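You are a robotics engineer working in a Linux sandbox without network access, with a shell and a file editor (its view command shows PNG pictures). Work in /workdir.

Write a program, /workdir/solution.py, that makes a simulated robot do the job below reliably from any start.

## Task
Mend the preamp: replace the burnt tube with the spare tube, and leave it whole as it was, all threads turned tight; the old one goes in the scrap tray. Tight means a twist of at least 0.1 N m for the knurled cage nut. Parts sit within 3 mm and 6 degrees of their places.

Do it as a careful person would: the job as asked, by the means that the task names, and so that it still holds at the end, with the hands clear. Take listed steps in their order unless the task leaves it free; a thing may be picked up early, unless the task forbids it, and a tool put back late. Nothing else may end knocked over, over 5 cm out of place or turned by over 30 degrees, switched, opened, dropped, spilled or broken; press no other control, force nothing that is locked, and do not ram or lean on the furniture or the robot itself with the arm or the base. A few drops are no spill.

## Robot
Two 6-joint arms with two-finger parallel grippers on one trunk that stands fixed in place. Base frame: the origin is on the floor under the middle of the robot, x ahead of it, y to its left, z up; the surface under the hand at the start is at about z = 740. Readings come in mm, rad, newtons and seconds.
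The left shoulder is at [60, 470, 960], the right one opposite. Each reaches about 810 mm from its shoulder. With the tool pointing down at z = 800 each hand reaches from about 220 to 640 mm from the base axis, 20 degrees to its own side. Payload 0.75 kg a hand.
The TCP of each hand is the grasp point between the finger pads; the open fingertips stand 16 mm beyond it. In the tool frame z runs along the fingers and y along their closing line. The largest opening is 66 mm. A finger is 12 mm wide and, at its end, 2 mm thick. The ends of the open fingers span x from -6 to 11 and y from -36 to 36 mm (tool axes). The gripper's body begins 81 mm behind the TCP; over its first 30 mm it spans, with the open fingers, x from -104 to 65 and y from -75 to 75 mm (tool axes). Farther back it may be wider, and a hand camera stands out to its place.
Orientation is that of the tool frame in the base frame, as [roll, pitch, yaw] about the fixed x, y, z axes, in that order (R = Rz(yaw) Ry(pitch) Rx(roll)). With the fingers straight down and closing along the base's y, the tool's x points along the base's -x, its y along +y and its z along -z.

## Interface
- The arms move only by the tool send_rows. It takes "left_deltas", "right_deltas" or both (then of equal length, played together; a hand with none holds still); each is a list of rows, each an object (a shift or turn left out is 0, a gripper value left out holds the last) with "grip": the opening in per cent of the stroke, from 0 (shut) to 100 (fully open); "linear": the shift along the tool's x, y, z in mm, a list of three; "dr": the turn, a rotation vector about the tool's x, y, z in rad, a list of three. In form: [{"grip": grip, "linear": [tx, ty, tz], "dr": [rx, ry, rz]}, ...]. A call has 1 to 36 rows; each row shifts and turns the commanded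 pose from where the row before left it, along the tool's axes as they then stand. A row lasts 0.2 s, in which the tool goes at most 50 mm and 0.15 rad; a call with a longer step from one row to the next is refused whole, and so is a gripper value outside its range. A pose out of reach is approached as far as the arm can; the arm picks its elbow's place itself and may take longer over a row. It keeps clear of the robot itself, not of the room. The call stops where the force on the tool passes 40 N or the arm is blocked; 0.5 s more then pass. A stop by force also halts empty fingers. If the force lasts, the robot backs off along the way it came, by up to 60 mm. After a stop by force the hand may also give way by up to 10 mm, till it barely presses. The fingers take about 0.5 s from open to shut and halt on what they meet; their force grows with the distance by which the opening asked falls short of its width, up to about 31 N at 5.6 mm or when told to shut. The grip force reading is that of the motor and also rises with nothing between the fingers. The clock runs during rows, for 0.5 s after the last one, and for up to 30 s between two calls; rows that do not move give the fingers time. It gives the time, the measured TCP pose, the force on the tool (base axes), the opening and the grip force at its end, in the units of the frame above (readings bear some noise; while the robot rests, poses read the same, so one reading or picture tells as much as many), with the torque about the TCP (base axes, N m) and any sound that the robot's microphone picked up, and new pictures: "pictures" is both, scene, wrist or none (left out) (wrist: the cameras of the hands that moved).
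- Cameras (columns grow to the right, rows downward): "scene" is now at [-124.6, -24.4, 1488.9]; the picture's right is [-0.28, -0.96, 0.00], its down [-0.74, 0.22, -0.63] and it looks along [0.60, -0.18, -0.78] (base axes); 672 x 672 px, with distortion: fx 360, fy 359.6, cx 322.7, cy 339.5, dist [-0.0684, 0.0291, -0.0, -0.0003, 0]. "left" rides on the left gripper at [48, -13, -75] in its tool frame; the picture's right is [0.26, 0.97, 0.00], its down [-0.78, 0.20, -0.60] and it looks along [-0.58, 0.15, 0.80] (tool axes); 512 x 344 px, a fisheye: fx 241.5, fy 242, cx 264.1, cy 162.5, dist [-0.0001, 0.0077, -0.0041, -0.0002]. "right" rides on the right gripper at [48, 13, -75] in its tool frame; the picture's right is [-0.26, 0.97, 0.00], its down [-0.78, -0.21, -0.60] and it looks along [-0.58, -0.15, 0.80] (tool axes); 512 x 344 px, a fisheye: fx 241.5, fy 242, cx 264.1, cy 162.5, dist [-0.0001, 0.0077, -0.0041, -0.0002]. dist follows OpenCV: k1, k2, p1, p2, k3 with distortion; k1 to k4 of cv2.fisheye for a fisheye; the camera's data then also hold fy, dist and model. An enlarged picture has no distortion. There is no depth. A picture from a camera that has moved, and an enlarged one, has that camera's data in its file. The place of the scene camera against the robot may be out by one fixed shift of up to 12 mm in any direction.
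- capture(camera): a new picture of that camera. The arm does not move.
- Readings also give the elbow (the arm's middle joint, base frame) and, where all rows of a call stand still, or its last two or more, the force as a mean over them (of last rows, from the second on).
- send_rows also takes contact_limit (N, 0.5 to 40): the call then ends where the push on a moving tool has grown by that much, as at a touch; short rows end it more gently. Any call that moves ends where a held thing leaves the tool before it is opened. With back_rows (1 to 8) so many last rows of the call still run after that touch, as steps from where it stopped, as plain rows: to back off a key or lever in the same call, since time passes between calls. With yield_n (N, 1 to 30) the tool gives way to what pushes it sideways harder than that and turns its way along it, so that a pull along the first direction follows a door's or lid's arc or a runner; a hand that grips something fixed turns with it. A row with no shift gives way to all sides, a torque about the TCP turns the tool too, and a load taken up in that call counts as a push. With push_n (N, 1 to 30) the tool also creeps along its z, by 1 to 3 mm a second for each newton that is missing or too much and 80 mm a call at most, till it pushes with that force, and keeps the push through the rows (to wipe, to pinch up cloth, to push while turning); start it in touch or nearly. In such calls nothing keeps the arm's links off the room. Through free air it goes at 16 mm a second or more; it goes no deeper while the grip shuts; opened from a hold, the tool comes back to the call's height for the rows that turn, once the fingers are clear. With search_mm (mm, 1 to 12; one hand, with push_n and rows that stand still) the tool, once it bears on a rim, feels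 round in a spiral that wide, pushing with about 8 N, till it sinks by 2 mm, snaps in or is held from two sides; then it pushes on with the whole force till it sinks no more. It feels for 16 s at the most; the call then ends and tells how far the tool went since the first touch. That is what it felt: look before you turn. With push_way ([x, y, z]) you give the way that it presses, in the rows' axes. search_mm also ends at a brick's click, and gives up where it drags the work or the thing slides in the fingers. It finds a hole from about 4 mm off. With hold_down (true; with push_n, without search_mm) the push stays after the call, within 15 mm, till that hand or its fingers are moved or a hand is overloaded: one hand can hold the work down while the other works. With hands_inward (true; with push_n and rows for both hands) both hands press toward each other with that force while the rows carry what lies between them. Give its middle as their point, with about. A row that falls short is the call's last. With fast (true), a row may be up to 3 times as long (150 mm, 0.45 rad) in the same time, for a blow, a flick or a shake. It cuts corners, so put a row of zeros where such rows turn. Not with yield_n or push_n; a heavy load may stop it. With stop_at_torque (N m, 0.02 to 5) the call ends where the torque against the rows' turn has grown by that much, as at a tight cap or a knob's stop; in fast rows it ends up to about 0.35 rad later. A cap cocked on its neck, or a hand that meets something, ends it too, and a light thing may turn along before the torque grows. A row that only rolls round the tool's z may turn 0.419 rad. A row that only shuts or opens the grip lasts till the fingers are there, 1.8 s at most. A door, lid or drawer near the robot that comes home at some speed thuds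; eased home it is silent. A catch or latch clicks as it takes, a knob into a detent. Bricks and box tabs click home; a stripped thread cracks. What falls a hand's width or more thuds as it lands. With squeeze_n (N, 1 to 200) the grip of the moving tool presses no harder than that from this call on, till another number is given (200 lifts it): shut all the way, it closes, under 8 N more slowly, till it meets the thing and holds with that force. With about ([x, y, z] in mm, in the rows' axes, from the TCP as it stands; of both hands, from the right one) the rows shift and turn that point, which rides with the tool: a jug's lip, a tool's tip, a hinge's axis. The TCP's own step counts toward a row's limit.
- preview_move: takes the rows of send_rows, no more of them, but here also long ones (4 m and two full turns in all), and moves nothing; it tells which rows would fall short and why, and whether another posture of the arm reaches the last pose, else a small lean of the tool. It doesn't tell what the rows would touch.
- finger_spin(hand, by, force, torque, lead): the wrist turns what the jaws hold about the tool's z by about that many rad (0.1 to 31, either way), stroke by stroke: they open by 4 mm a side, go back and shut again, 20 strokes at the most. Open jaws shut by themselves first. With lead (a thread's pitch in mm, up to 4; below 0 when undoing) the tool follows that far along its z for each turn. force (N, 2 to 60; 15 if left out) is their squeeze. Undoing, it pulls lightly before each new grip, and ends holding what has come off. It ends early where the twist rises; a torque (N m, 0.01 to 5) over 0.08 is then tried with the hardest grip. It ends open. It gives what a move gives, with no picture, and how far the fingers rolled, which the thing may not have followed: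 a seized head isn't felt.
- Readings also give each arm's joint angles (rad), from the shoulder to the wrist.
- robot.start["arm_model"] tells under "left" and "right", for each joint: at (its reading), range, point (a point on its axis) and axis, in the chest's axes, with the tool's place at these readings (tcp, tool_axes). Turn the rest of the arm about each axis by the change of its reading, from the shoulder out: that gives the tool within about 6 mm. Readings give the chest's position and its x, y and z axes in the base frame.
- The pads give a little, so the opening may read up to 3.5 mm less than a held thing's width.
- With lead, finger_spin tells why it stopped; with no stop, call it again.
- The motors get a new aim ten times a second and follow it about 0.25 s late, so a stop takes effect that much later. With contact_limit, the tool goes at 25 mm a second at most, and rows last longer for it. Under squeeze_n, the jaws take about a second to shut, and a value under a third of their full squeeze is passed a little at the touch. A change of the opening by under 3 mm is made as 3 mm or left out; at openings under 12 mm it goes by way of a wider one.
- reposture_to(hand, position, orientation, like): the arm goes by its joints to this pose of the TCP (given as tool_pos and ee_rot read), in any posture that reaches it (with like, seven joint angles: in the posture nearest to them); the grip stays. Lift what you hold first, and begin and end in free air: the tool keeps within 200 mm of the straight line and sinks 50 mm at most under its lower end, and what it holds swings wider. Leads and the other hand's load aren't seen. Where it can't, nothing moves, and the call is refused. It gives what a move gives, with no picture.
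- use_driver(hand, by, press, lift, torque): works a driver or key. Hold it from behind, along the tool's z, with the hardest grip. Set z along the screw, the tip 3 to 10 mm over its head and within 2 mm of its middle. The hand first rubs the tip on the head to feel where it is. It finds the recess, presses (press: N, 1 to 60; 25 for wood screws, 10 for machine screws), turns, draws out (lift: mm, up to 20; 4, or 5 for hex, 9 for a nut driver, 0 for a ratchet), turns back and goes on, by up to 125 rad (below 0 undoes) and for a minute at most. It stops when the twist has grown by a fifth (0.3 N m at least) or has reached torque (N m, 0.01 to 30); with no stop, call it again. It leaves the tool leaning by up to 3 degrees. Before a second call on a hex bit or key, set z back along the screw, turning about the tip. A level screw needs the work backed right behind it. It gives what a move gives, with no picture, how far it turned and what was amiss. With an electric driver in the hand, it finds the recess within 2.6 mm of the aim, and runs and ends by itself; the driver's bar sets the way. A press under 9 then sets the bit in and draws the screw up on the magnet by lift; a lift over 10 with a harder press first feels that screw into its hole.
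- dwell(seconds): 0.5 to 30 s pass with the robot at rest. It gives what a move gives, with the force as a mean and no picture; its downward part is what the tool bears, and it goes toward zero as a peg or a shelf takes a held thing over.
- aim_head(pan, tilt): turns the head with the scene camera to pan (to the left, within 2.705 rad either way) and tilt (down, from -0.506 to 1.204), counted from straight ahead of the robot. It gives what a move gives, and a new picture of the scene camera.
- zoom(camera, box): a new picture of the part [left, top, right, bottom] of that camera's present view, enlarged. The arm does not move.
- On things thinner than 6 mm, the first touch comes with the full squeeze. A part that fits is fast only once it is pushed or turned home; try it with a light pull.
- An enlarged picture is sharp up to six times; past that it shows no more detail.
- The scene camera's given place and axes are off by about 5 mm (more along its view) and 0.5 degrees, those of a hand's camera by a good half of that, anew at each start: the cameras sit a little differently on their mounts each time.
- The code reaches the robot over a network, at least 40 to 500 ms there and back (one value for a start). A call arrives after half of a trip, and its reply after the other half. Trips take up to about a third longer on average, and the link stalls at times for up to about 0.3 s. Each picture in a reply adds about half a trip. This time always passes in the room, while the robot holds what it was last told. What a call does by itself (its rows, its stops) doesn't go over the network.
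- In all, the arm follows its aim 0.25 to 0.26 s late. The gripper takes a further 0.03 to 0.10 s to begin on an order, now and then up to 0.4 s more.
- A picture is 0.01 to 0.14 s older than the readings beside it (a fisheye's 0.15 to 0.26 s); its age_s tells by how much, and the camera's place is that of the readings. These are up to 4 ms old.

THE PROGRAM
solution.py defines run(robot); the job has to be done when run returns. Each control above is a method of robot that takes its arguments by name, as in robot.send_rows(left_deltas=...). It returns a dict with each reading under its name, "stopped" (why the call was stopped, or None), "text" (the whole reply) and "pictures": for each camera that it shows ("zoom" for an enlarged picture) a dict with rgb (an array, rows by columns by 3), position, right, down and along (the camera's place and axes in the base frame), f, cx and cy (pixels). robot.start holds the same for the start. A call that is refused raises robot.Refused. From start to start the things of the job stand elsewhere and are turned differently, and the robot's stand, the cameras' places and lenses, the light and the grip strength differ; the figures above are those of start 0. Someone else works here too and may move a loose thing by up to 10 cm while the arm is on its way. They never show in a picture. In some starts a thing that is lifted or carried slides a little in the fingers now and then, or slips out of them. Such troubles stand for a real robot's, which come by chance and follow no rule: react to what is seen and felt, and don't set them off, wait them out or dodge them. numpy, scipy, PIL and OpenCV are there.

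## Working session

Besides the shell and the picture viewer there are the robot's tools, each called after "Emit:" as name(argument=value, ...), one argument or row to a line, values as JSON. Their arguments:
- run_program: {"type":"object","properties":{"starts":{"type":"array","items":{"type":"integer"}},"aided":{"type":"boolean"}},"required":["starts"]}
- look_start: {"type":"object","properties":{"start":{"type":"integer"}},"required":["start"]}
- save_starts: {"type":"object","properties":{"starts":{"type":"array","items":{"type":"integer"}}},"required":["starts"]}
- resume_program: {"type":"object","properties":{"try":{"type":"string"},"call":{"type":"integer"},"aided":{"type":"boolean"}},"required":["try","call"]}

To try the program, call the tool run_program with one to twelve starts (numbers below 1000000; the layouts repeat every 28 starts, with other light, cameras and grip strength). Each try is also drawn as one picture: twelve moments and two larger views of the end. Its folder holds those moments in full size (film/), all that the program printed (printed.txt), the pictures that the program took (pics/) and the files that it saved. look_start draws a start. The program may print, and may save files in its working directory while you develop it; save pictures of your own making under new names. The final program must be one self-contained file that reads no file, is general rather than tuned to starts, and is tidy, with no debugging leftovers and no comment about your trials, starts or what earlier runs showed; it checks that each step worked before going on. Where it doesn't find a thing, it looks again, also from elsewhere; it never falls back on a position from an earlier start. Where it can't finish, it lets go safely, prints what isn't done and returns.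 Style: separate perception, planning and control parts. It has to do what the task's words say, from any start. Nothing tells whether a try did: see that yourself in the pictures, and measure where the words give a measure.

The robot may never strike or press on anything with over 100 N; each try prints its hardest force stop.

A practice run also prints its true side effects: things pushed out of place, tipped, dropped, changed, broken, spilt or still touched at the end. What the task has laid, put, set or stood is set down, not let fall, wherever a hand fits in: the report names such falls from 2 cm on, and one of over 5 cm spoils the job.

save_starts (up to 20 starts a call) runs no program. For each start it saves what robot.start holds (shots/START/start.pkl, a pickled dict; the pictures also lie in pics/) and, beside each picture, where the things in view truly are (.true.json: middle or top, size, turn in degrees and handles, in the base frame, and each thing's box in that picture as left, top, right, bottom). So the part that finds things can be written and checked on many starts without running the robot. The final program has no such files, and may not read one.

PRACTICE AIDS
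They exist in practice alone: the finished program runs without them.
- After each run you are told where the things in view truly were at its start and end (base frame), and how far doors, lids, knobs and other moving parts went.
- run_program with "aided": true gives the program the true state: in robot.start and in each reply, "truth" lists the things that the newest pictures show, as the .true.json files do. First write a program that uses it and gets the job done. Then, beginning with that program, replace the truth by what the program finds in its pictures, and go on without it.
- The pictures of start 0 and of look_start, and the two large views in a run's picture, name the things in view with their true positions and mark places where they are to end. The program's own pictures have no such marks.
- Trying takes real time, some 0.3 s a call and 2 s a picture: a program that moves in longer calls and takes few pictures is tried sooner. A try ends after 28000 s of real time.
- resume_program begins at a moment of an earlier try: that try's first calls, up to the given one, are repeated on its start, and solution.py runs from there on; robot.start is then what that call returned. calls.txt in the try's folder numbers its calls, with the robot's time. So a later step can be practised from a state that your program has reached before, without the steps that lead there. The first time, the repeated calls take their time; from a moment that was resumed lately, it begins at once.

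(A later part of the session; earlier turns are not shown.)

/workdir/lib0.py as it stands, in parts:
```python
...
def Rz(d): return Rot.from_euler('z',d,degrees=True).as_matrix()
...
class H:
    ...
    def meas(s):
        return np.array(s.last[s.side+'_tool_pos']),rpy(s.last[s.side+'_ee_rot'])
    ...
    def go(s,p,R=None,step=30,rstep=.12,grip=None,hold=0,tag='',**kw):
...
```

View /workdir/pics/m.png

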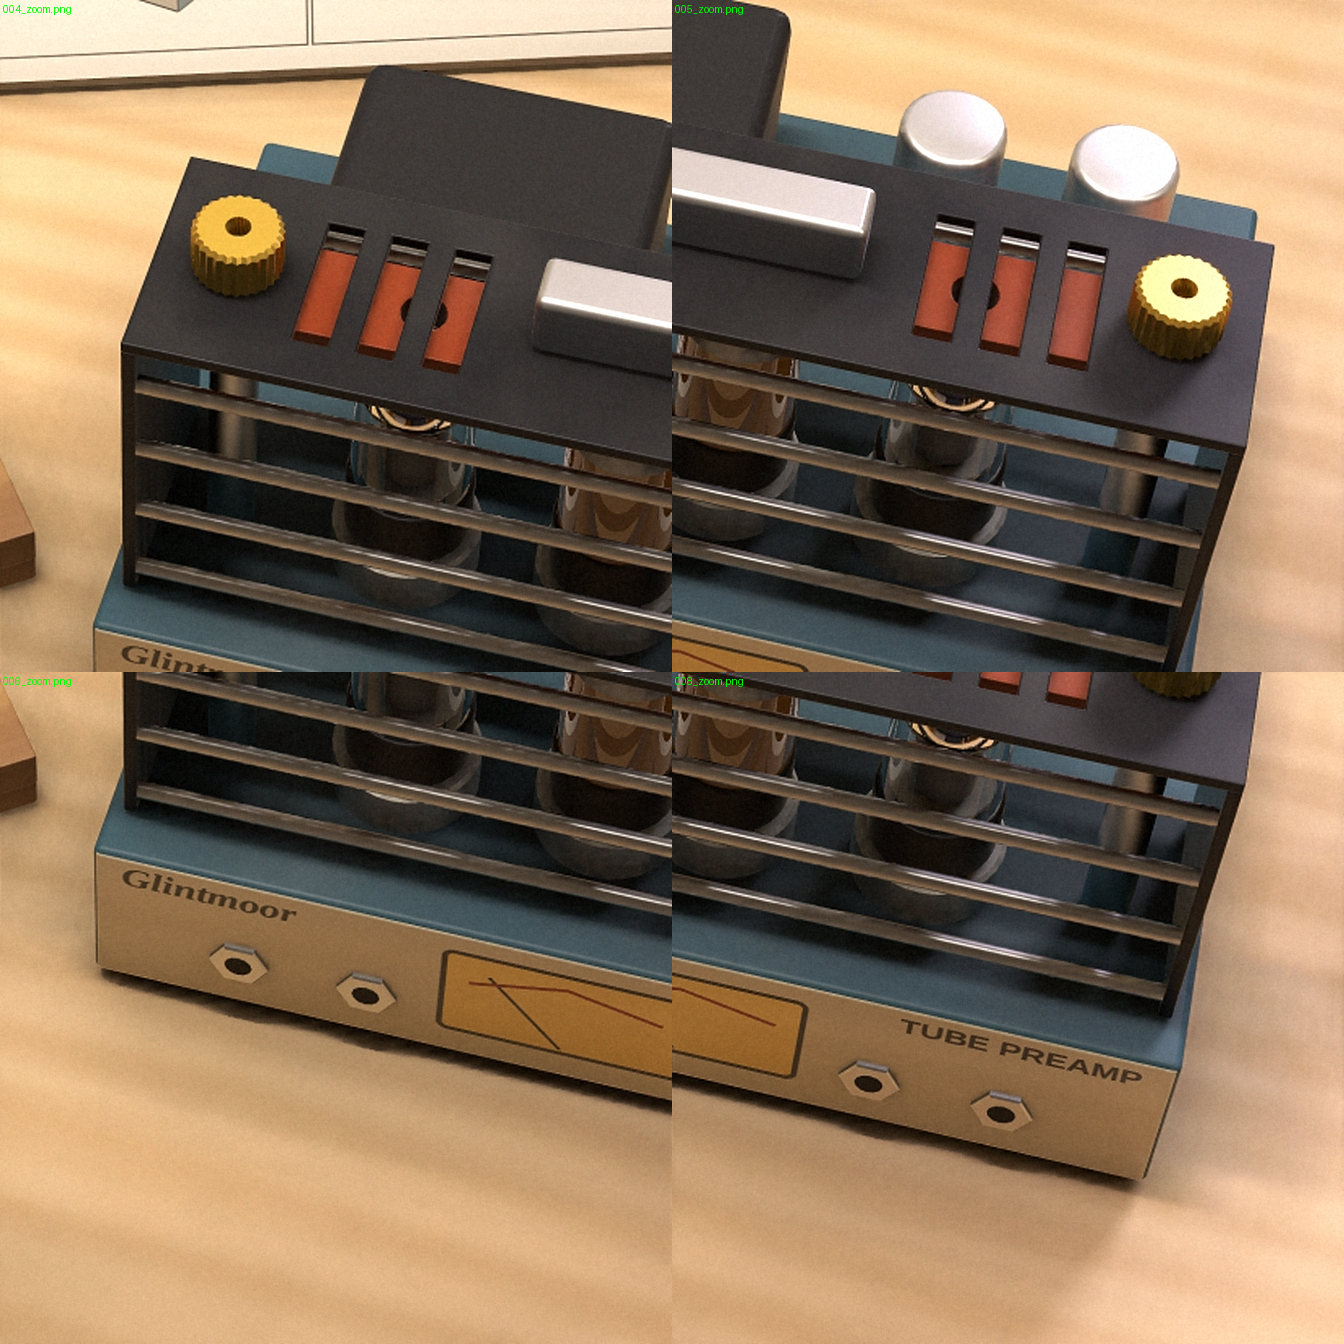

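```bash
cd /workdir; mkdir -p src; cat > src/a_geom.py <<'E'
import copy

import cv2
import numpy as np
from scipy.optimize import least_squares
from scipy.spatial import ConvexHull
from scipy.spatial.transform import Rotation

# ======================================================================
# Geometry helpers (mm, rad; poses are 4x4 matrices)
# ======================================================================

X, Y, Z = np.eye(3)
DEG = np.pi / 180
DOWN = np.diag([-1.0, 1.0, -1.0])


def rot(vector):
    return Rotation.from_rotvec(np.array(vector, float)).as_matrix()


def rotvec(matrix):
    return Rotation.from_matrix(matrix).as_rotvec()


def pose(position=(0, 0, 0), rotation=np.eye(3)):
    result = np.eye(4)
    result[:3, :3] = rotation
    result[:3, 3] = position
    return result


def inv(frame):
    return pose(-frame[:3, :3].T @ frame[:3, 3], frame[:3, :3].T)


def carry(frame, points):
    return np.asarray(points, float) @ frame[:3, :3].T + frame[:3, 3]


def shifted(frame, shift):
    return pose(shift) @ frame


def twist_pose(twist, pivot):
    """The motion that turns by twist[3:] about pivot and shifts by twist[:3]."""
    turn = rot(twist[3:])
    return pose(pivot - turn @ pivot + twist[:3], turn)


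def twist_between(start, end):
    return np.r_[end[:3, 3] - start[:3, 3], rotvec(end[:3, :3] @ start[:3, :3].T)]


def unit(vectors):
    vectors = np.asarray(vectors, float)
    return vectors / (np.linalg.norm(vectors, axis=-1, keepdims=True) + 1e-12)


def norm(vector):
    return float(np.linalg.norm(vector))


def wrap(angle, period=2 * np.pi):
    return (angle + period / 2) % period - period / 2


def yaw_of(frame):
    return float(np.arctan2(frame[1, 0], frame[0, 0]))


def flat(position, yaw):
    return pose(position, rot(Z * yaw))

E
cat > src/b_vision.py <<'E'

# ======================================================================
# Perception: cameras, solid models and edge fitting
# ======================================================================


class View:
    """One picture with its lens and its pose in the base frame."""

    def __init__(self, picture):
        self.rgb = np.asarray(picture["rgb"])
        self.height, self.width = self.rgb.shape[:2]
        axes = np.array([picture["right"], picture["down"], picture["along"]], float).T
        self.frame = pose(picture["position"], Rotation.from_matrix(axes).as_matrix())
        self.focal = np.array([picture["f"], picture.get("fy", picture["f"])], float)
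        self.centre = np.array([picture["cx"], picture["cy"]], float)
        self.fisheye = picture.get("model") == "fisheye"
        self.dist = np.zeros(5)
        given = np.asarray(picture.get("dist", []), float)
        self.dist[:len(given)] = given
        self.tones = cv2.GaussianBlur(np.sqrt(self.rgb.astype(np.float32) / 255), (0, 0), 0.7)

    @property
    def eye(self):
        return self.frame[:3, 3]

    def _gain(self, square):
        k = self.dist
        if self.fisheye:
            return 1 + square * (k[0] + square * (k[1] + square * (k[2] + square * k[3])))
        return 1 + square * (k[0] + square * (k[1] + square * k[4]))

    def _skew(self, plane):
        x, y = plane[..., 0], plane[..., 1]
        p, q = self.dist[2:4]
        square = x * x + y * y
        return np.stack([2 * p * x * y + q * (square + 2 * x * x),
                         2 * q * x * y + p * (square + 2 * y * y)], -1)

    def project(self, points):
        local = carry(inv(self.frame), points)
        if self.fisheye:
            radius = np.linalg.norm(local[..., :2], axis=-1, keepdims=True) + 1e-9
            angle = np.minimum(np.arctan2(radius, local[..., 2:]), 1.7)
            plane = local[..., :2] / radius * angle * self._gain(angle ** 2)
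        else:
            plane = np.clip(local[..., :2] / np.maximum(local[..., 2:], 1e-3), -4, 4)
            plane = plane * self._gain((plane ** 2).sum(-1, keepdims=True)) + self._skew(plane)
        return plane * self.focal + self.centre

    def rays(self, pixels):
        seen = (np.asarray(pixels, float) - self.centre) / self.focal
        plane = seen
        for _ in range(6):
            skew = 0 if self.fisheye else self._skew(plane)
            plane = (seen - skew) / self._gain((plane ** 2).sum(-1, keepdims=True))
        if self.fisheye:
            angle = np.linalg.norm(plane, axis=-1, keepdims=True) + 1e-9
            local = np.concatenate([plane / angle * np.sin(angle), np.cos(angle)], -1)
        else:
            local = unit(np.concatenate([plane, np.ones_like(plane[..., :1])], -1))
        return local @ self.frame[:3, :3].T

    def on_level(self, pixels, height):
        rays = self.rays(pixels)
        return self.eye + rays * (height - self.eye[2]) / rays[..., 2:]

    def shows(self, pixels, margin=4):
        pixels = np.asarray(pixels)
        inside = ((pixels > margin) & (pixels < np.array([self.width, self.height]) - 1 - margin)).all(-1)
        if self.fisheye:
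            inside &= np.linalg.norm(pixels - [self.width / 2, self.height / 2], axis=-1) < 0.48 * self.width
        return inside

    def sample(self, pixels, image=None):
        pixels = np.asarray(pixels, np.float32)
        return cv2.remap(self.tones if image is None else image, pixels[..., 0], pixels[..., 1],
                         cv2.INTER_LINEAR, borderMode=cv2.BORDER_REPLICATE)


def tone(red, green, blue):
    return np.sqrt(np.array([red, green, blue]) / 255)


UNKNOWN = np.full(3, np.nan)


class Box:
    def __init__(self, xs, ys, zs, colour, fillet=0.0, weight=1.0):
        self.low, self.high = np.sort(np.array([xs, ys, zs], float)).T
        self.colour, self.fillet, self.weight = colour, fillet, weight

    def hit(self, eye, rays):
        first, second = (self.low - eye) / rays, (self.high - eye) / rays
        near, far = np.minimum(first, second).max(1), np.maximum(first, second).min(1)
        return np.where((near < far) & (near > 0), near, np.inf)

    def edges(self, eye, spacing):
        low, high = self.low + self.fillet, self.high - self.fillet
        points, ways = [], []
        for axis in range(3):
            count = int((high[axis] - low[axis] - 2) / spacing) + 1
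            steps = low[axis] + (high[axis] - low[axis]) * (np.arange(count) + 1) / (count + 1)
            for first in (low, high):
                for second in (low, high):
                    line = np.empty((count, 3))
                    line[:, axis] = steps
                    line[:, axis - 1], line[:, axis - 2] = first[axis - 1], second[axis - 2]
                    points.append(line)
                    ways.append(np.tile(np.eye(3)[axis], (count, 1)))
        return _rounded(np.vstack(points), np.vstack(ways), eye, (low + high) / 2, self.fillet)


class Cylinder:
    """Upright in its part's frame."""

    def __init__(self, x, y, radius, zs, colour, fillet=0.0, weight=1.0):
        self.middle, self.radius, self.zs = np.array([x, y], float), radius, zs
        self.colour, self.fillet, self.weight = colour, fillet, weight

    def hit(self, eye, rays):
        offset = eye[:2] - self.middle
        a, b = (rays[:, :2] ** 2).sum(1) + 1e-12, rays[:, :2] @ offset
        square = b * b - a * (offset @ offset - self.radius ** 2)
        root = np.sqrt(np.maximum(square, 0))
        first, second = (self.zs[0] - eye[2]) / rays[:, 2], (self.zs[1] - eye[2]) / rays[:, 2]
        near = np.maximum((-b - root) / a, np.minimum(first, second))
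        far = np.minimum((-b + root) / a, np.maximum(first, second))
        return np.where((square > 0) & (near < far) & (near > 0), near, np.inf)

    def edges(self, eye, spacing):
        radius, low, high = self.radius - self.fillet, self.zs[0] + self.fillet, self.zs[1] - self.fillet
        angles = np.linspace(0, 2 * np.pi, max(10, int(8 * self.radius / spacing)), endpoint=False)
        ring = np.c_[np.cos(angles), np.sin(angles), 0 * angles]
        axis = np.r_[self.middle, 0]
        points = [axis + ring * radius + Z * level for level in (low, high)]
        ways = [np.cross(Z, ring)] * 2
        offset = eye[:2] - self.middle
        count = int((high - low) / spacing)
        if norm(offset) > 1.2 * self.radius and count:
            levels = low + (high - low) * (np.arange(count) + 0.5) / count
            for sign in (-1, 1):
                angle = np.arctan2(offset[1], offset[0]) + sign * np.arccos(self.radius / norm(offset))
                points.append(axis + radius * np.array([np.cos(angle), np.sin(angle), 0]) + np.outer(levels, Z))
                ways.append(np.tile(Z, (count, 1)))
        return _rounded(np.vstack(points), np.vstack(ways), eye, axis + Z * (low + high) / 2, self.fillet)


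class Hull:
    """A convex body that only hides what lies behind it."""

    colour, weight = UNKNOWN, 0.0

    def __init__(self, corners):
        self.planes = np.unique(ConvexHull(corners).equations.round(6), axis=0)

    def hit(self, eye, rays):
        slope = rays @ self.planes[:, :3].T
        reach = -(self.planes[:, :3] @ eye + self.planes[:, 3]) / np.where(slope == 0, 1e-12, slope)
        near, far = np.where(slope < 0, reach, -np.inf).max(1), np.where(slope < 0, np.inf, reach).min(1)
        return np.where((near < far) & (far > 0), np.maximum(near, 0), np.inf)


def _rounded(points, ways, eye, middle, fillet):
    """Edge points moved out to where a rounded edge shows its outline."""
    outward = unit(np.cross(ways, points - eye))
    outward *= np.sign(((points - middle) * outward).sum(1, keepdims=True) + 1e-9)
    return points + outward * fillet, ways, outward


def cast(eye, rays, scene, backdrop):
    """Depth and nominal colour of what each ray meets; scene is a list of (solids, pose)."""
    depth, colour = np.full(len(rays), np.inf), np.tile(backdrop, (len(rays), 1))
    for solids, frame in scene:
        local_eye, local_rays = carry(inv(frame), eye), rays @ frame[:3, :3] + 1e-12
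        for solid in solids:
            reach = solid.hit(local_eye, local_rays)
            nearer = reach < depth
            depth[nearer], colour[nearer] = reach[nearer], solid.colour
    return depth, colour


def visible_edges(view, bodies, others, backdrop):
    """Points, directions, expected colour steps and weights of the bodies' visible edges."""
    found = []
    for solids, frame in bodies:
        eye = carry(inv(frame), view.eye)
        spacing = float(np.clip(6 * norm(eye) / view.focal[0], 1.5, 4.0))
        for solid in solids:
            if solid.weight:
                points, ways, outward = solid.edges(eye, spacing)
                found.append(np.c_[carry(frame, points), ways @ frame[:3, :3].T, outward @ frame[:3, :3].T,
                                   np.tile([solid.fillet, solid.weight], (len(points), 1))])
    found = np.vstack(found)
    found = found[view.shows(view.project(found[:, :3]))]
    points, ways, outward, fillet, weight = found[:, :3], found[:, 3:6], found[:, 6:9], found[:, 9], found[:, 10]
    distance = np.linalg.norm(points - view.eye, axis=1)
    aside = (np.maximum(1.3 * distance / view.focal[0], 0.3) + 0.5 * fillet)[:, None]
    scene = list(bodies) + list(others)
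    inner_depth, inner = cast(view.eye, unit(points - outward * aside - view.eye), scene, backdrop)
    outer_depth, outer = cast(view.eye, unit(points + outward * aside - view.eye), scene, backdrop)
    slack = 2 + 5 * aside[:, 0]
    keep = (np.abs(inner_depth - distance) < slack + 4) & (outer_depth > distance - slack)
    keep &= np.linalg.norm(np.nan_to_num(outer - inner), axis=1) > 0.12
    keep &= np.abs((unit(points - view.eye) * ways).sum(1)) < 0.96
    return points[keep], outward[keep], ways[keep], (outer - inner)[keep], weight[keep]


class Fit:
    """The motion that brings a model onto the picture, and how well it lies there."""

    def __init__(self, motion, pivot, information, count, support):
        self.motion, self.pivot, self.information = motion, pivot, information
        self.count, self.support = count, support


def edge_responses(view, points, outward, ways, steps, reach):
    """For each edge point, how well the picture shows its colour step at offsets across the edge."""
    pixels = view.project(points)
    along = unit(view.project(points + 0.1 * ways) - pixels)
    across = along[:, ::-1] * [1, -1]
    across *= np.sign(((view.project(points + 0.1 * outward) - pixels) * across).sum(1, keepdims=True))
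    offsets = np.arange(-reach - 1, reach + 1.25, 0.5)
    lines = pixels[:, None] + offsets[None, :, None] * across[:, None]
    profile = sum(view.sample(lines + side * along[:, None]) for side in (-1, 0, 1)) / 3
    change = profile[:, 4:] - profile[:, :-4]
    response = np.maximum((change * unit(steps)[:, None]).sum(-1), 0)
    response *= (response / (np.linalg.norm(change, axis=-1) + 1e-6)) ** 2
    return pixels, across, offsets[2:-2], response


def edge_peaks(offsets, response, count=3):
    """The strongest local maxima of each response: their offsets and strengths (0 to 1)."""
    before, here, after = response[:, :-2], response[:, 1:-1], response[:, 2:]
    height = np.where((here >= before) & (here > after), here, 0)
    place = offsets[1:-1] + 0.25 * (before - after) / np.minimum(before - 2 * here + after, -1e-9)
    best = np.argsort(-height, axis=1)[:, :count]
    height, place = np.take_along_axis(height, best, 1), np.take_along_axis(place, best, 1)
    strength = height ** 2 / (height ** 2 + 0.04 ** 2) * height / (height[:, :1] + 1e-9) ** 0.5 / (height + 1e-9) ** 0.5
    return np.where(height > 0, place, 0), strength


def fit_edges(view, bodies, others, pivot, spread, reaches=(10, 5, 3), backdrop=None):
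    """Moves the bodies together till their edges lie on those of the picture.

    spread is the prior: standard deviations (or a covariance) of shift and turn about pivot.
    """
    backdrop = WOOD if backdrop is None else backdrop
    spread = np.asarray(spread, float)
    prior = np.linalg.inv(spread) if spread.ndim == 2 else np.diag(spread ** -2.0)
    twist, information, count, support = np.zeros(6), np.zeros((6, 6)), 0, 0.0
    for reach in reaches:
        motion = twist_pose(twist, pivot)
        moved = [(solids, motion @ frame) for solids, frame in bodies]
        points, outward, ways, steps, weight = visible_edges(view, moved, others, backdrop)
        count = len(points)
        if count < 6:
            return Fit(motion, pivot, information, count, 0.0)
        pixels, across, offsets, response = edge_responses(view, points, outward, ways, steps, reach)
        place, strength = edge_peaks(offsets, response)
        slope = np.stack([((view.project(points + 0.01 * axis) - pixels) * across).sum(1) * 100
                          for axis in np.eye(3)], 1)
        jacobian = np.c_[slope, np.cross(points - pivot - twist[:3], slope)]
        step = np.zeros(6)
        for width in np.geomspace(0.6 * reach, max(0.7, 0.2 * reach), 8):
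            miss = place - (jacobian @ step)[:, None]
            belief = strength * np.exp(-0.5 * (miss / width) ** 2)
            belief /= belief.sum(1, keepdims=True) + 0.15
            share = belief.sum(1)
            goal = (belief * place).sum(1) / (share + 1e-9)
            trust = share * weight / (2.0 * max(width, 1.0))
            information = jacobian.T @ (jacobian * trust[:, None])
            step = np.linalg.solve(information + prior, jacobian.T @ (trust * goal) - prior @ twist)
        twist = twist + step
        support = float((strength * (np.abs(miss) < 1.3)).max(1).mean())
    return Fit(twist_pose(twist, pivot), pivot, information, count, support)

E
cat > dev.py <<'E'
import glob, json, pickle, os, sys
for f in sorted(glob.glob('/workdir/src/*.py')):
    exec(compile(open(f).read(), f, 'exec'))
np.set_printoptions(precision=2,suppress=True,linewidth=170)
def load(png):
    d=json.load(open(png[:-4]+'.json')); d['rgb']=cv2.imread(png)[:,:,::-1].copy(); return View(d)
def overlay(view,bodies,others=(),scale=2,backdrop=None,img=None,col=(0,255,0)):
    im=cv2.resize(view.rgb,None,fx=scale,fy=scale,interpolation=cv2.INTER_CUBIC) if img is None else img
    p=visible_edges(view,bodies,others,WOOD if backdrop is None else backdrop)[0]
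    for u in view.project(p):
        cv2.circle(im,tuple(np.round(((u+.5)*scale-.5)*16).astype(int)),14,col,-1,cv2.LINE_AA,4)
    return im
def save(im,name='m'): cv2.imwrite(f'/workdir/pics/{name}.png',im[:,:,::-1])
def grid(ims,cols):
    h=max(i.shape[0] for i in ims);w=max(i.shape[1] for i in ims);rows=-(-len(ims)//cols)
    M=np.zeros((h*rows,w*cols,3),np.uint8)
    for k,i in enumerate(ims): M[k//cols*h:k//cols*h+i.shape[0],k%cols*w:k%cols*w+i.shape[1]]=i
    return M
def label(im,t):
    cv2.putText(im,t,(4,14),cv2.FONT_HERSHEY_SIMPLEX,.5,(0,0,0),3,cv2.LINE_AA);cv2.putText(im,t,(4,14),cv2.FONT_HERSHEY_SIMPLEX,.5,(255,255,0),1,cv2.LINE_AA); return im
E
cat > t1.py <<'E'
from dev import *
import dev
dev.WOOD=WOOD=tone(225,180,125)
BLACK,TEAL,RED,GOLD,SILVER,CREAM=tone(40,37,40),tone(50,75,85),tone(140,58,40),tone(190,145,40),tone(190,180,175),tone(140,115,85)
D=dict(cf=-34,cb=116,cw=110,ch=50,tx0=61,tx1=109,ty0=7,ty1=83,th=95,kx=87,ky1=-35,ky2=-74,kr=12,kh=90,hx=7,hy=22,hz=151,sx=17,s1=40,s2=54,s3=68,sw=4,cgx=28,cgy=106,pt=2,nr=9.7,bx=12,bz=132)
def model(D):
    ch=[Box((D['cf'],D['cb']),(-D['cw'],D['cw']),(1,D['ch']),TEAL,1.5),Box((D['cf']-.3,D['cf']),(-D['cw']+1,D['cw']-1),(2,D['ch']-1),CREAM,weight=0),
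        Box((D['tx0'],D['tx1']),(D['ty0'],D['ty1']),(40,D['th']),BLACK,4),Cylinder(D['kx'],D['ky1'],D['kr'],(40,D['kh']),SILVER,2),Cylinder(D['kx'],D['ky2'],D['kr'],(40,D['kh']),SILVER,2)]
    top=(135-D['pt'],135);w=D['sw']
    e=[-D['cgy'],-D['s3']-w,-D['s3']+w,-D['s2']-w,-D['s2']+w,-D['s1']-w,-D['s1']+w,D['s1']-w,D['s1']+w,D['s2']-w,D['s2']+w,D['s3']-w,D['s3']+w,D['cgy']]
    cage=[Box((-D['sx'],D['sx']),(e[i],e[i+1]),top,BLACK) for i in range(0,14,2)]
    for s in (-1,1):
        cage+=[Box((s*D['sx'],s*D['cgx']),(-D['cgy'],D['cgy']),top,BLACK),Box((-D['cgx'],D['cgx']),(s*(D['cgy']-3),s*D['cgy']),(51,134),BLACK),
               Box((s*24,s*27),(-103,103),(53,132),UNKNOWN,weight=0),Cylinder(0,s*88,D['nr'],(135,147),GOLD)]
    cage+=[Box((-D['hx'],D['hx']),(-D['hy'],D['hy']),(133,D['hz']),SILVER,2),Box((-D['bx'],D['bx']),(-98,98),(123,D['bz']),RED)]
    return ch+cage
P=pose((407,60,740))
if __name__=='__main__':
    ims=[]
    for f in ['runs/005_start1/pics/003_zoom.png','runs/004_start1/pics/028_left.png']:
        v=load(f)
        ims.append(overlay(v,[(model(D),P)],scale=1.3))
    save(grid(ims,2))
E
python3 t1.py
```

```text
(no output)
```

View /workdir/pics/m.png

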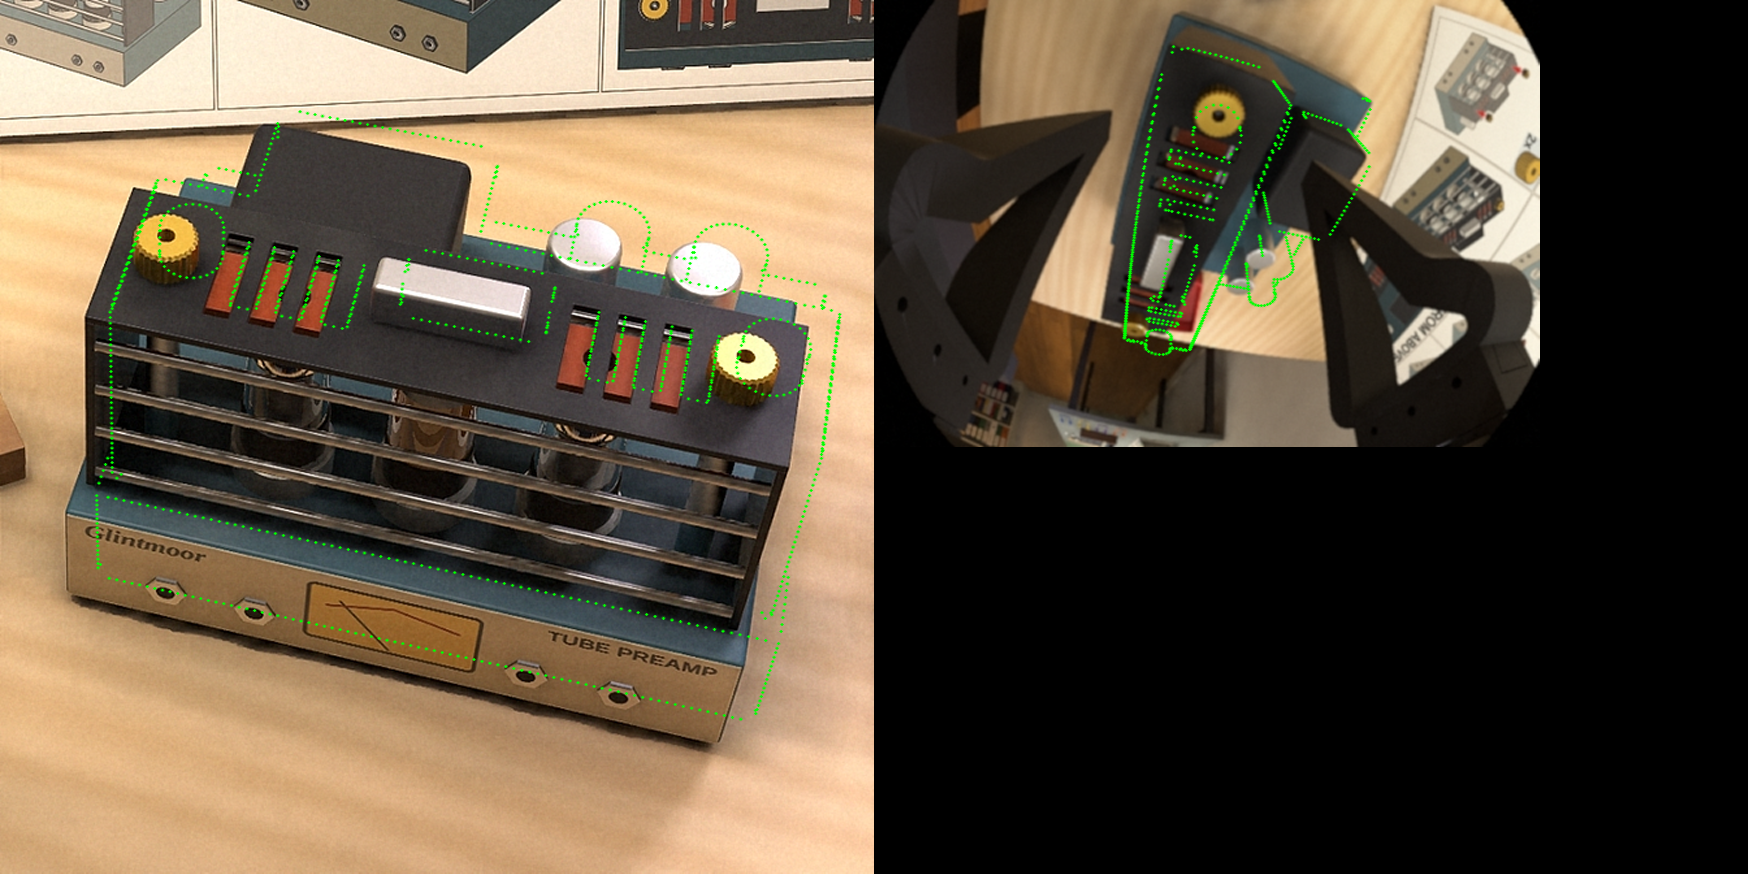

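```bash
cd /workdir; cat >> src/b_vision.py <<'E'

def search_edges(view, bodies, others, pivot, reach, rolls=(0.0,), backdrop=None, stride=2.0):
    """The turn about the camera that lays the bodies best on the picture, within reach pixels."""
    backdrop = WOOD if backdrop is None else backdrop
    points, outward, _, steps, weight = visible_edges(view, bodies, others, backdrop)
    if len(points) < 6:
        return np.eye(4)
    chosen = slice(None, None, 1 + len(points) // 260)
    points, outward, steps, weight = points[chosen], outward[chosen], unit(steps[chosen]), weight[chosen]
    across = unit(view.project(points + 0.1 * outward) - view.project(points)) * stride
    soft = cv2.GaussianBlur(view.tones, (0, 0), 0.5 * stride)
    sight = unit(pivot - view.eye)
    first = unit(np.cross(sight, view.frame[:3, 1]))
    angles = np.arange(-reach, reach + stride / 2, stride) / view.focal[0]
    turns = Rotation.from_rotvec((angles[:, None, None] * first + angles[None, :, None] * np.cross(sight, first))
                                 .reshape(-1, 3)).as_matrix()
    best = (-1.0, np.eye(3))
    for roll in rolls:
        rolled = turns @ rot(sight * roll)
        pixels = view.project((points - view.eye) @ rolled.transpose(0, 2, 1) + view.eye)
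        change = view.sample(pixels + across, soft) - view.sample(pixels - across, soft)
        response = np.maximum((change * steps).sum(-1), 0)
        response *= (response / (np.linalg.norm(change, axis=-1) + 1e-6)) ** 2
        score = (response ** 2 / (response ** 2 + 0.07 ** 2) * weight).sum(1)
        if score.max() > best[0]:
            best = (score.max(), rolled[score.argmax()])
    return pose(view.eye - best[1] @ view.eye, best[1])

E
cat > t2.py <<'E'
from t1 import *
import time
files=sorted(glob.glob('runs/005_start1/pics/*left.png')+glob.glob('runs/005_start1/pics/*right.png'))[2:]+sorted(glob.glob('runs/004_start1/pics/*left.png'))[1:4]+['runs/005_start1/pics/003_zoom.png']
ims=[];out=[]
for f in files:
    v=load(f); m=model(D); t=time.time()
    piv=carry(P,[20,0,110])
    M=search_edges(v,[(m,P)],[],piv,40,rolls=(-.05,0,.05))
    for it in range(2):
        F=fit_edges(v,[(m,M@P)],[],carry(M,piv),[10,10,10,.05,.05,.05],reaches=(10,6,3)); M=F.motion@M
    true=inv(M)@v.frame
    tw=twist_between(v.frame,true)
    print(f[-13:],F.count,round(F.support,2),tw[:3],np.degrees(tw[3:]),round(time.time()-t,2))
    v.frame=true; out.append((f,true,F.support))
    ims.append(label(overlay(v,[(m,P)],scale=1)[:344,:512],f[-13:]))
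pickle.dump(out,open('cams1.pkl','wb'))
save(grid(ims[:12],3))
E
python3 t2.py
```

```text
/009_left.png 594 0.58 [-0.78 -1.4   0.45] [-1.64 -0.96  3.7 ] 0.31
/010_left.png 645 0.62 [ 0.18  0.46 -0.38] [-1.98 -0.69  3.15] 0.28
/012_left.png 695 0.67 [ 1.98 -1.31 -0.86] [-2.77 -1.36  2.97] 0.28
/013_left.png 585 0.7 [-2.21 -5.33 -2.68] [-2.29 -0.78  3.6 ] 0.28
/015_left.png 370 0.7 [-1.69 -5.28 -0.38] [-2.39  0.08  3.73] 0.23
/016_left.png 499 0.77 [-4.9   2.78  1.58] [-1.92 -0.31  3.34] 0.29
/018_left.png 294 0.73 [-3.84  2.29  1.  ] [-1.63 -0.53  3.67] 0.28
/019_left.png 289 0.26 [-5.61 -0.46 -5.52] [-3.04 -2.89  2.29] 0.27
/021_left.png 495 0.56 [-0.51 -1.17 -0.87] [-1.78 -1.08  3.85] 0.24
/022_left.png 527 0.43 [-0.63 -4.11 -2.15] [-2.   -1.25  3.9 ] 0.24
/024_left.png 346 0.7 [-0.89  1.51  0.89] [-1.73 -0.56  3.9 ] 0.2
/025_left.png 288 0.77 [-4.72 -0.1  -0.15] [-1.58  0.6   3.64] 0.27
/027_left.png 293 0.76 [-4.72 -0.3  -0.09] [-1.52  0.69  3.6 ] 0.2
/028_left.png 295 0.74 [-4.56 -0.24  0.02] [-1.61  0.53  3.61] 0.22
/029_left.png 144 0.81 [-4.38  0.92  3.29] [-1.52  0.24  3.85] 0.18
/031_left.png 360 0.55 [ 5.25  2.14 -3.29] [-2.76  2.29  2.86] 0.2
/032_left.png 251 0.76 [-5.4   2.08  0.08] [-2.75 -1.06  2.7 ] 0.28
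/034_left.png 9 0.98 [-1.14 -0.26  0.89] [-1.16  0.88  2.73] 0.04
/035_left.png 418 0.68 [-8.09  3.74  4.22] [-2.38 -1.29  3.86] 0.22
/037_left.png 300 0.76 [-4.57  0.79  0.13] [-1.81  0.55  3.84] 0.18
039_right.png 538 0.6 [ 0.74 -1.07 -2.35] [-3.66 -0.57  0.81] 0.25
041_right.png 551 0.59 [ -2.92  -4.69 -10.17] [-5.41  0.46  0.59] 0.25
042_right.png 630 0.61 [-3.37 -1.07  1.7 ] [-3.4  -3.04  1.05] 0.28
044_right.png 547 0.6 [-2.43 -3.73 -3.31] [-2.69 -3.83  1.73] 0.25
045_right.png 595 0.39 [ 0.62 -0.98  1.09] [-3.66 -1.23  1.1 ] 0.27
046_right.png 244 0.73 [ 2.6  -1.01 -2.05] [-3.44 -0.51  1.21] 0.18
048_right.png 65 0.99 [ 3.57 -3.98 -1.12] [-2.12 -0.47  1.1 ] 0.12
049_right.png 183 0.44 [ -5.94  16.3  -20.43] [-10.08 -13.21  -4.85] 0.29
051_right.png 753 0.45 [-0.09 -3.27  4.59] [-3.35 -0.92  0.84] 0.31
052_right.png 499 0.45 [-7.09 -2.23 -1.85] [-3.06 -2.27  0.38] 0.34
/002_left.png 601 0.57 [-5.62  5.65  7.73] [-1.73 -1.15  3.68] 0.3
/025_left.png 546 0.58 [-1.04 -0.61  7.01] [-1.61 -0.94  3.72] 0.24
/028_left.png 620 0.57 [-4.22 -5.51 -1.38] [-2.26 -0.74  6.  ] 0.29
/003_zoom.png 1027 0.6 [-4.72 -6.21  0.98] [-0.38 -0.58  0.27] 0.38
```

View /workdir/pics/m.png

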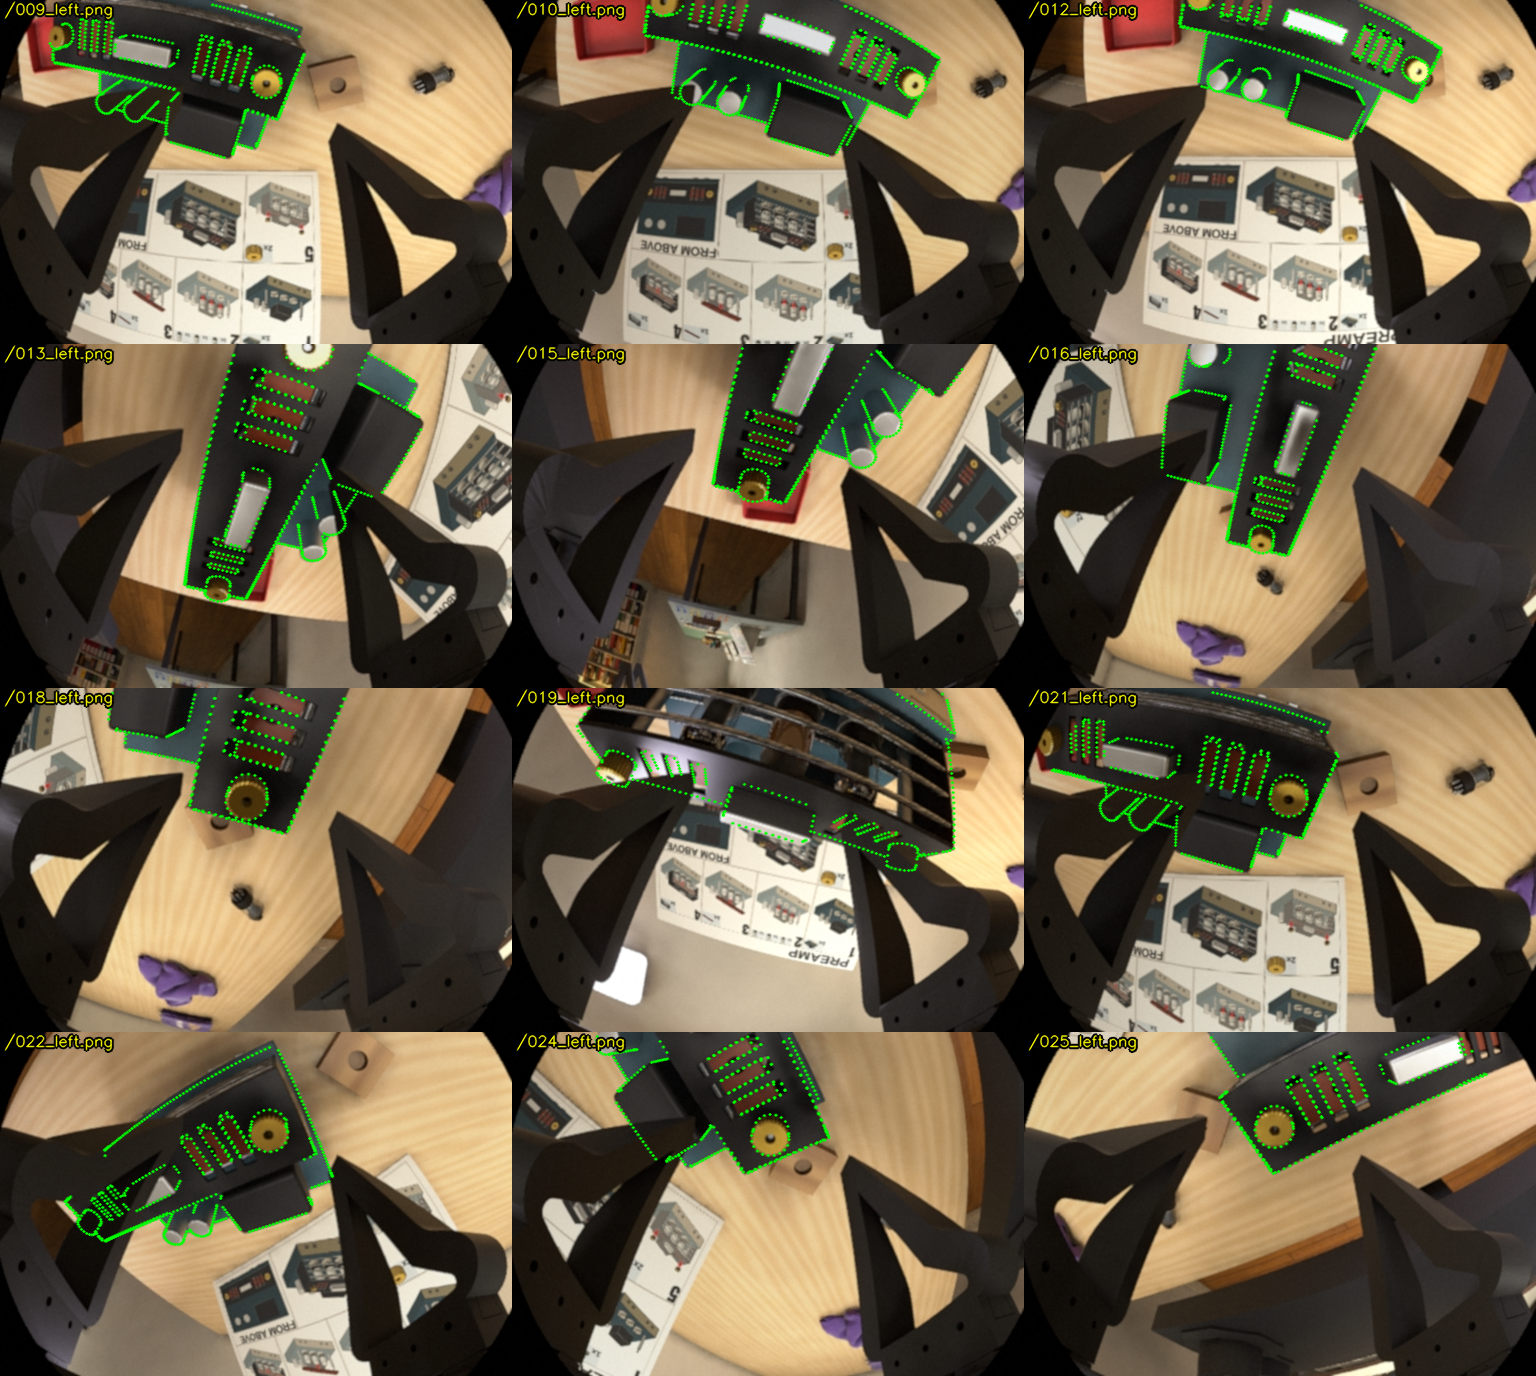

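```bash
cd /workdir; cat > src/c_kin.py <<'E'

# ======================================================================
# Planning: arm kinematics
# ======================================================================

JOINTS = [0, 1, 3, 4, 5, 6]


class Kinematics:
    """The six moving joints of one arm, in the base frame."""

    def __init__(self, model, chest):
        self.zero = np.array(model["at"])[JOINTS]
        self.limits = np.array(model["range"])[JOINTS]
        self.points = carry(chest, np.array(model["point"])[JOINTS])
        self.axes = unit(np.array(model["axis"])[JOINTS]) @ chest[:3, :3].T
        axes = Rotation.from_matrix(np.array(model["tool_axes"], float).T).as_matrix()
        self.tool = chest @ pose(model["tcp"], axes)

    def chain(self, joints):
        """The tool's pose, and each joint's point and axis."""
        turns = Rotation.from_rotvec(self.axes * (joints - self.zero)[:, None]).as_matrix()
        frame, points, axes = np.eye(4), [], []
        for turn, point, axis in zip(turns, self.points, self.axes):
            points.append(carry(frame, point))
            axes.append(frame[:3, :3] @ axis)
            frame = frame @ pose(point - turn @ point, turn)
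        return frame @ self.tool, np.array(points), np.array(axes)

    def forward(self, joints):
        return self.chain(joints)[0]

    def jacobian(self, joints):
        tool, points, axes = self.chain(joints)
        return np.vstack([np.cross(axes, tool[:3, 3] - points).T, axes.T])

    def inverse(self, goal, guess):
        """The joints for a tool pose near the guess, or None where there are none."""
        joints = np.array(guess, float)
        scale = np.array([1, 1, 1, 200, 200, 200.0])
        for _ in range(60):
            tool, points, axes = self.chain(joints)
            miss = twist_between(tool, goal) * scale
            if norm(miss) < 0.005:
                return joints
            slope = np.vstack([np.cross(axes, tool[:3, 3] - points).T, axes.T]) * scale[:, None]
            step = np.linalg.solve(slope.T @ slope + 4 * np.eye(6), slope.T @ miss)
            joints = joints + step * min(1.0, 0.4 / (np.abs(step).max() + 1e-9))
            joints[2] = max(joints[2], 0.03)
        return None

E
cat > solution.py <<'E'
import sys,time; sys.path.insert(0,'/workdir')
from lib0 import H,Rz,Rx,Ry,rpy
from dev import *
def run(robot):
    L=H(robot,'left'); log=[]
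    K=Kinematics(robot.start['arm_model']['left'],pose((0,0,960)))
    def T(): return pose(*L.meas())
    def qr(): return np.array(L.last['left_joint angles'])[JOINTS]
    L.go([330,330,900],DOWN,pictures='wrist'); log.append(L.last)
    for g in (100,75,50,30,15,0):
        L.go(L.p,grip=g,hold=3,pictures='wrist'); log.append(L.last)
        log.append(robot.zoom(camera='left',box=[170,50,370,200]))
    L.go([330,330,900],DOWN,grip=40)
    log.append(robot.zoom(camera='scene',box=[185,265,285,365]))
    L.go([330,330,900],Rz(-70)@DOWN)
    log.append(robot.zoom(camera='scene',box=[185,265,285,365]))
    L.go([420,120,950],Rz(-45)@DOWN,grip=100)
    pickle.dump(log,open('log.pkl','wb'))
    q0=K.inverse(pose(L.p,L.R),qr())
    print('fk',twist_between(K.forward(qr()),T()))
    def seq(qs,tag,hold=0):
        rows=[];Tc=pose(L.p,L.R)
        for q in qs:
            Tn=K.forward(q); d=inv(Tc)@Tn; rows.append({'linear':d[:3,3].tolist(),'dr':rotvec(d[:3,:3]).tolist()}); Tc=Tn
        L.last=robot.send_rows(left_deltas=rows+[{}]*hold); L.p,L.R=Tc[:3,3],Tc[:3,:3]
        q=K.inverse(T(),qr())
        print(tag,'cmd',((qs[-1]-q0)*1000).round(1),'q',((q-q0)*1000).round(1),'lag',((q-qs[-1])*1000).round(1),'xyz',T()[:3,3]-K.forward(q0)[:3,3])
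    one=np.ones(6)
    for a in list(range(0,41,5))+list(range(35,-41,-5))+[-30,-20,-10,0]:
        seq([q0+one*a*1e-3],f'step {a}')
    seq([q0],'hold',10);seq([q0],'hold',30)
    for amp,n,rep in ((.03,12,1),(.03,12,2),(.03,18,2),(.025,30,1)):
        seq([q0+one*.04],'off'); seq([q0+one*.04],'off')
        qs=[q0+one*amp*(1-i/n)*(-1)**(i+1) for i in range(n-1) for _ in range(rep)]+[q0]
        seq(qs,f'dither {amp} {n} {rep}')
    print(robot.preview_move(left_deltas=[{'linear':[0,0,1]}]))
    r=robot.reposture_to(hand='left',position=[400,150,960],orientation=[np.pi,0,np.pi]); print(r['text'])
    r=robot.send_rows(left_deltas=[{}]); print(r['left_tool_pos'],r['left_ee_rot'])
E
```

```text
(no output)
```

Emit:
run_program(
  starts=[1],
)

```text
start 1: the program crashed; ended at 61 s after 52 calls; force stops 0; side effects: none; picture: runs/006_start1/film.png
truly, at the start (base frame, mm): clamp bar middle [407.0, 60.0, 868.0], turned -90.0 degrees; tube cage middle [407.0, 60.0, 841.0], turned -90.0 degrees; left tube middle [407.0, 107.0, 830.0], turned -90.0 degrees; spare tube middle [347.0, 368.0, 754.0], turned -138.0 degrees; right tube middle [407.0, 13.0, 830.0], turned -90.0 degrees; knurled cage nut middle [407.0, 148.0, 881.0], turned -90.0 degrees; knurled cage nut middle [407.0, -28.0, 881.0], turned -90.0 degrees; burnt tube middle [407.0, 60.0, 830.0], turned -90.0 degrees; scrap tray top [455.0, -174.0, 744.0], turned -77.0 degrees; tube stand middle [418.0, 239.0, 749.0], turned -53.0 degrees; tube preamp middle [445.0, 60.0, 811.0], turned -90.0 degrees; scrap tray middle [455.0, -174.0, 753.0], turned -77.0 degrees; preamp leaflet middle [717.0, 111.0, 873.0], turned -71.0 degrees
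truly, at the end (base frame, mm): clamp bar middle [407.0, 60.0, 868.0], turned -90.0 degrees; tube cage middle [407.0, 60.0, 841.0], turned -90.0 degrees; left tube middle [407.0, 107.0, 830.0], turned -90.0 degrees; spare tube middle [347.0, 368.0, 754.0], turned -138.0 degrees; right tube middle [407.0, 13.0, 830.0], turned -90.0 degrees; knurled cage nut middle [407.0, 148.0, 881.0], turned -90.0 degrees; knurled cage nut middle [407.0, -28.0, 881.0], turned -90.0 degrees; burnt tube middle [407.0, 60.0, 830.0], turned -90.0 degrees; scrap tray top [455.0, -174.0, 744.0], turned -77.0 degrees; tube preamp middle [445.0, 60.0, 811.0], turned -90.0 degrees; tube stand middle [418.0, 239.0, 749.0], turned -53.0 degrees; preamp leaflet middle [717.0, 111.0, 873.0], turned -71.0 degrees; scrap tray middle [455.0, -174.0, 753.0], turned -77.0 degrees
 2.7 38.6  0.7 -0.5 10.1  7.3] xyz [13.4  4.9 -3.6]
step -25 cmd [-25. -25. -25. -25. -25. -25.] q [-22.2  14.4 -28.  -23.8 -11.3 -24.2] lag [ 2.8 39.4 -3.   1.2 13.7  0.8] xyz [17.3  5.6  1.2]
step -30 cmd [-30. -30. -30. -30. -30. -30.] q [-26.1   7.1 -27.5 -28.  -24.8 -25.1] lag [ 3.9 37.1  2.5  2.   5.2  4.9] xyz [21.1  5.9  4.9]
step -35 cmd [-35. -35. -35. -35. -35. -35.] q [-32.6   5.8 -35.9 -32.2 -27.5 -30.8] lag [ 2.4 40.8 -0.9  2.8  7.5  4.2] xyz [25.7  7.3  8.2]
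step -40 cmd [-40. -40. -40. -40. -40. -40.] q [-34.6  -2.5 -39.2 -42.4 -32.4 -31. ] lag [ 5.4 37.5  0.8 -2.4  7.6  9. ] xyz [29.   8.4 13.7]
step -30 cmd [-30. -30. -30. -30. -30. -30.] q [-32.   -2.6 -40.5 -33.5 -26.6 -32. ] lag [ -2.   27.4 -10.5  -3.5   3.4  -2. ] xyz [26.3  6.7 14. ]
step -20 cmd [-20. -20. -20. -20. -20. -20.] q [-21.   -4.5 -32.3 -23.5 -25.2 -20.6] lag [ -1.   15.5 -12.3  -3.5  -5.2  -0.6] xyz [19.6  2.5 12.3]
step -10 cmd [-10. -10. -10. -10. -10. -10.] q [-12.6  -3.  -30.3 -11.5  -7.1 -14.3] lag [ -2.6   7.  -20.3  -1.5   2.9  -4.3] xyz [12.1  0.4 10.7]
step 0 cmd [0. 0. 0. 0. 0. 0.] q [ -1.4  -4.  -14.7  -3.2  -0.4  -6.2] lag [ -1.4  -4.  -14.7  -3.2  -0.4  -6.2] xyz [ 3.5 -1.5  6.4]
hold cmd [0. 0. 0. 0. 0. 0.] q [-1.2 -4.6 -8.9 -1.3 -2.5 -6.3] lag [-1.2 -4.6 -8.9 -1.3 -2.5 -6.3] xyz [ 2.5 -1.2  5. ]
hold cmd [0. 0. 0. 0. 0. 0.] q [-0.7 -1.5 -7.9 -1.4 -1.7 -5.7] lag [-0.7 -1.5 -7.9 -1.4 -1.7 -5.7] xyz [ 2.  -1.1  3.1]
off cmd [40. 40. 40. 40. 40. 40.] q [37.3 40.3  7.9 29.2 47.2 37.7] lag [ -2.7   0.3 -32.1 -10.8   7.2  -2.3] xyz [-25.9  -8.4 -21.7]
off cmd [40. 40. 40. 40. 40. 40.] q [37.8 41.5 10.3 35.5 48.3 38.8] lag [ -2.2   1.5 -29.7  -4.5   8.3  -1.2] xyz [-27.6  -8.8 -22.9]
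Traceback (most recent call last):
  File "solution.py", line 35, in run
    seq(qs,f'dither {amp} {n} {rep}')
    ~~~^^^^^^^^^^^^^^^^^^^^^^^^^^^^^^
  File "solution.py", line 25, in seq
    L.last=robot.send_rows(left_deltas=rows+[{}]*hold); L.p,L.R=Tc[:3,3],Tc[:3,:3]
           ~~~~~~~~~~~~~~~^^^^^^^^^^^^^^^^^^^^^^^^^^^^
Refused: row 1 steps farther than a row can; nothing moved
```

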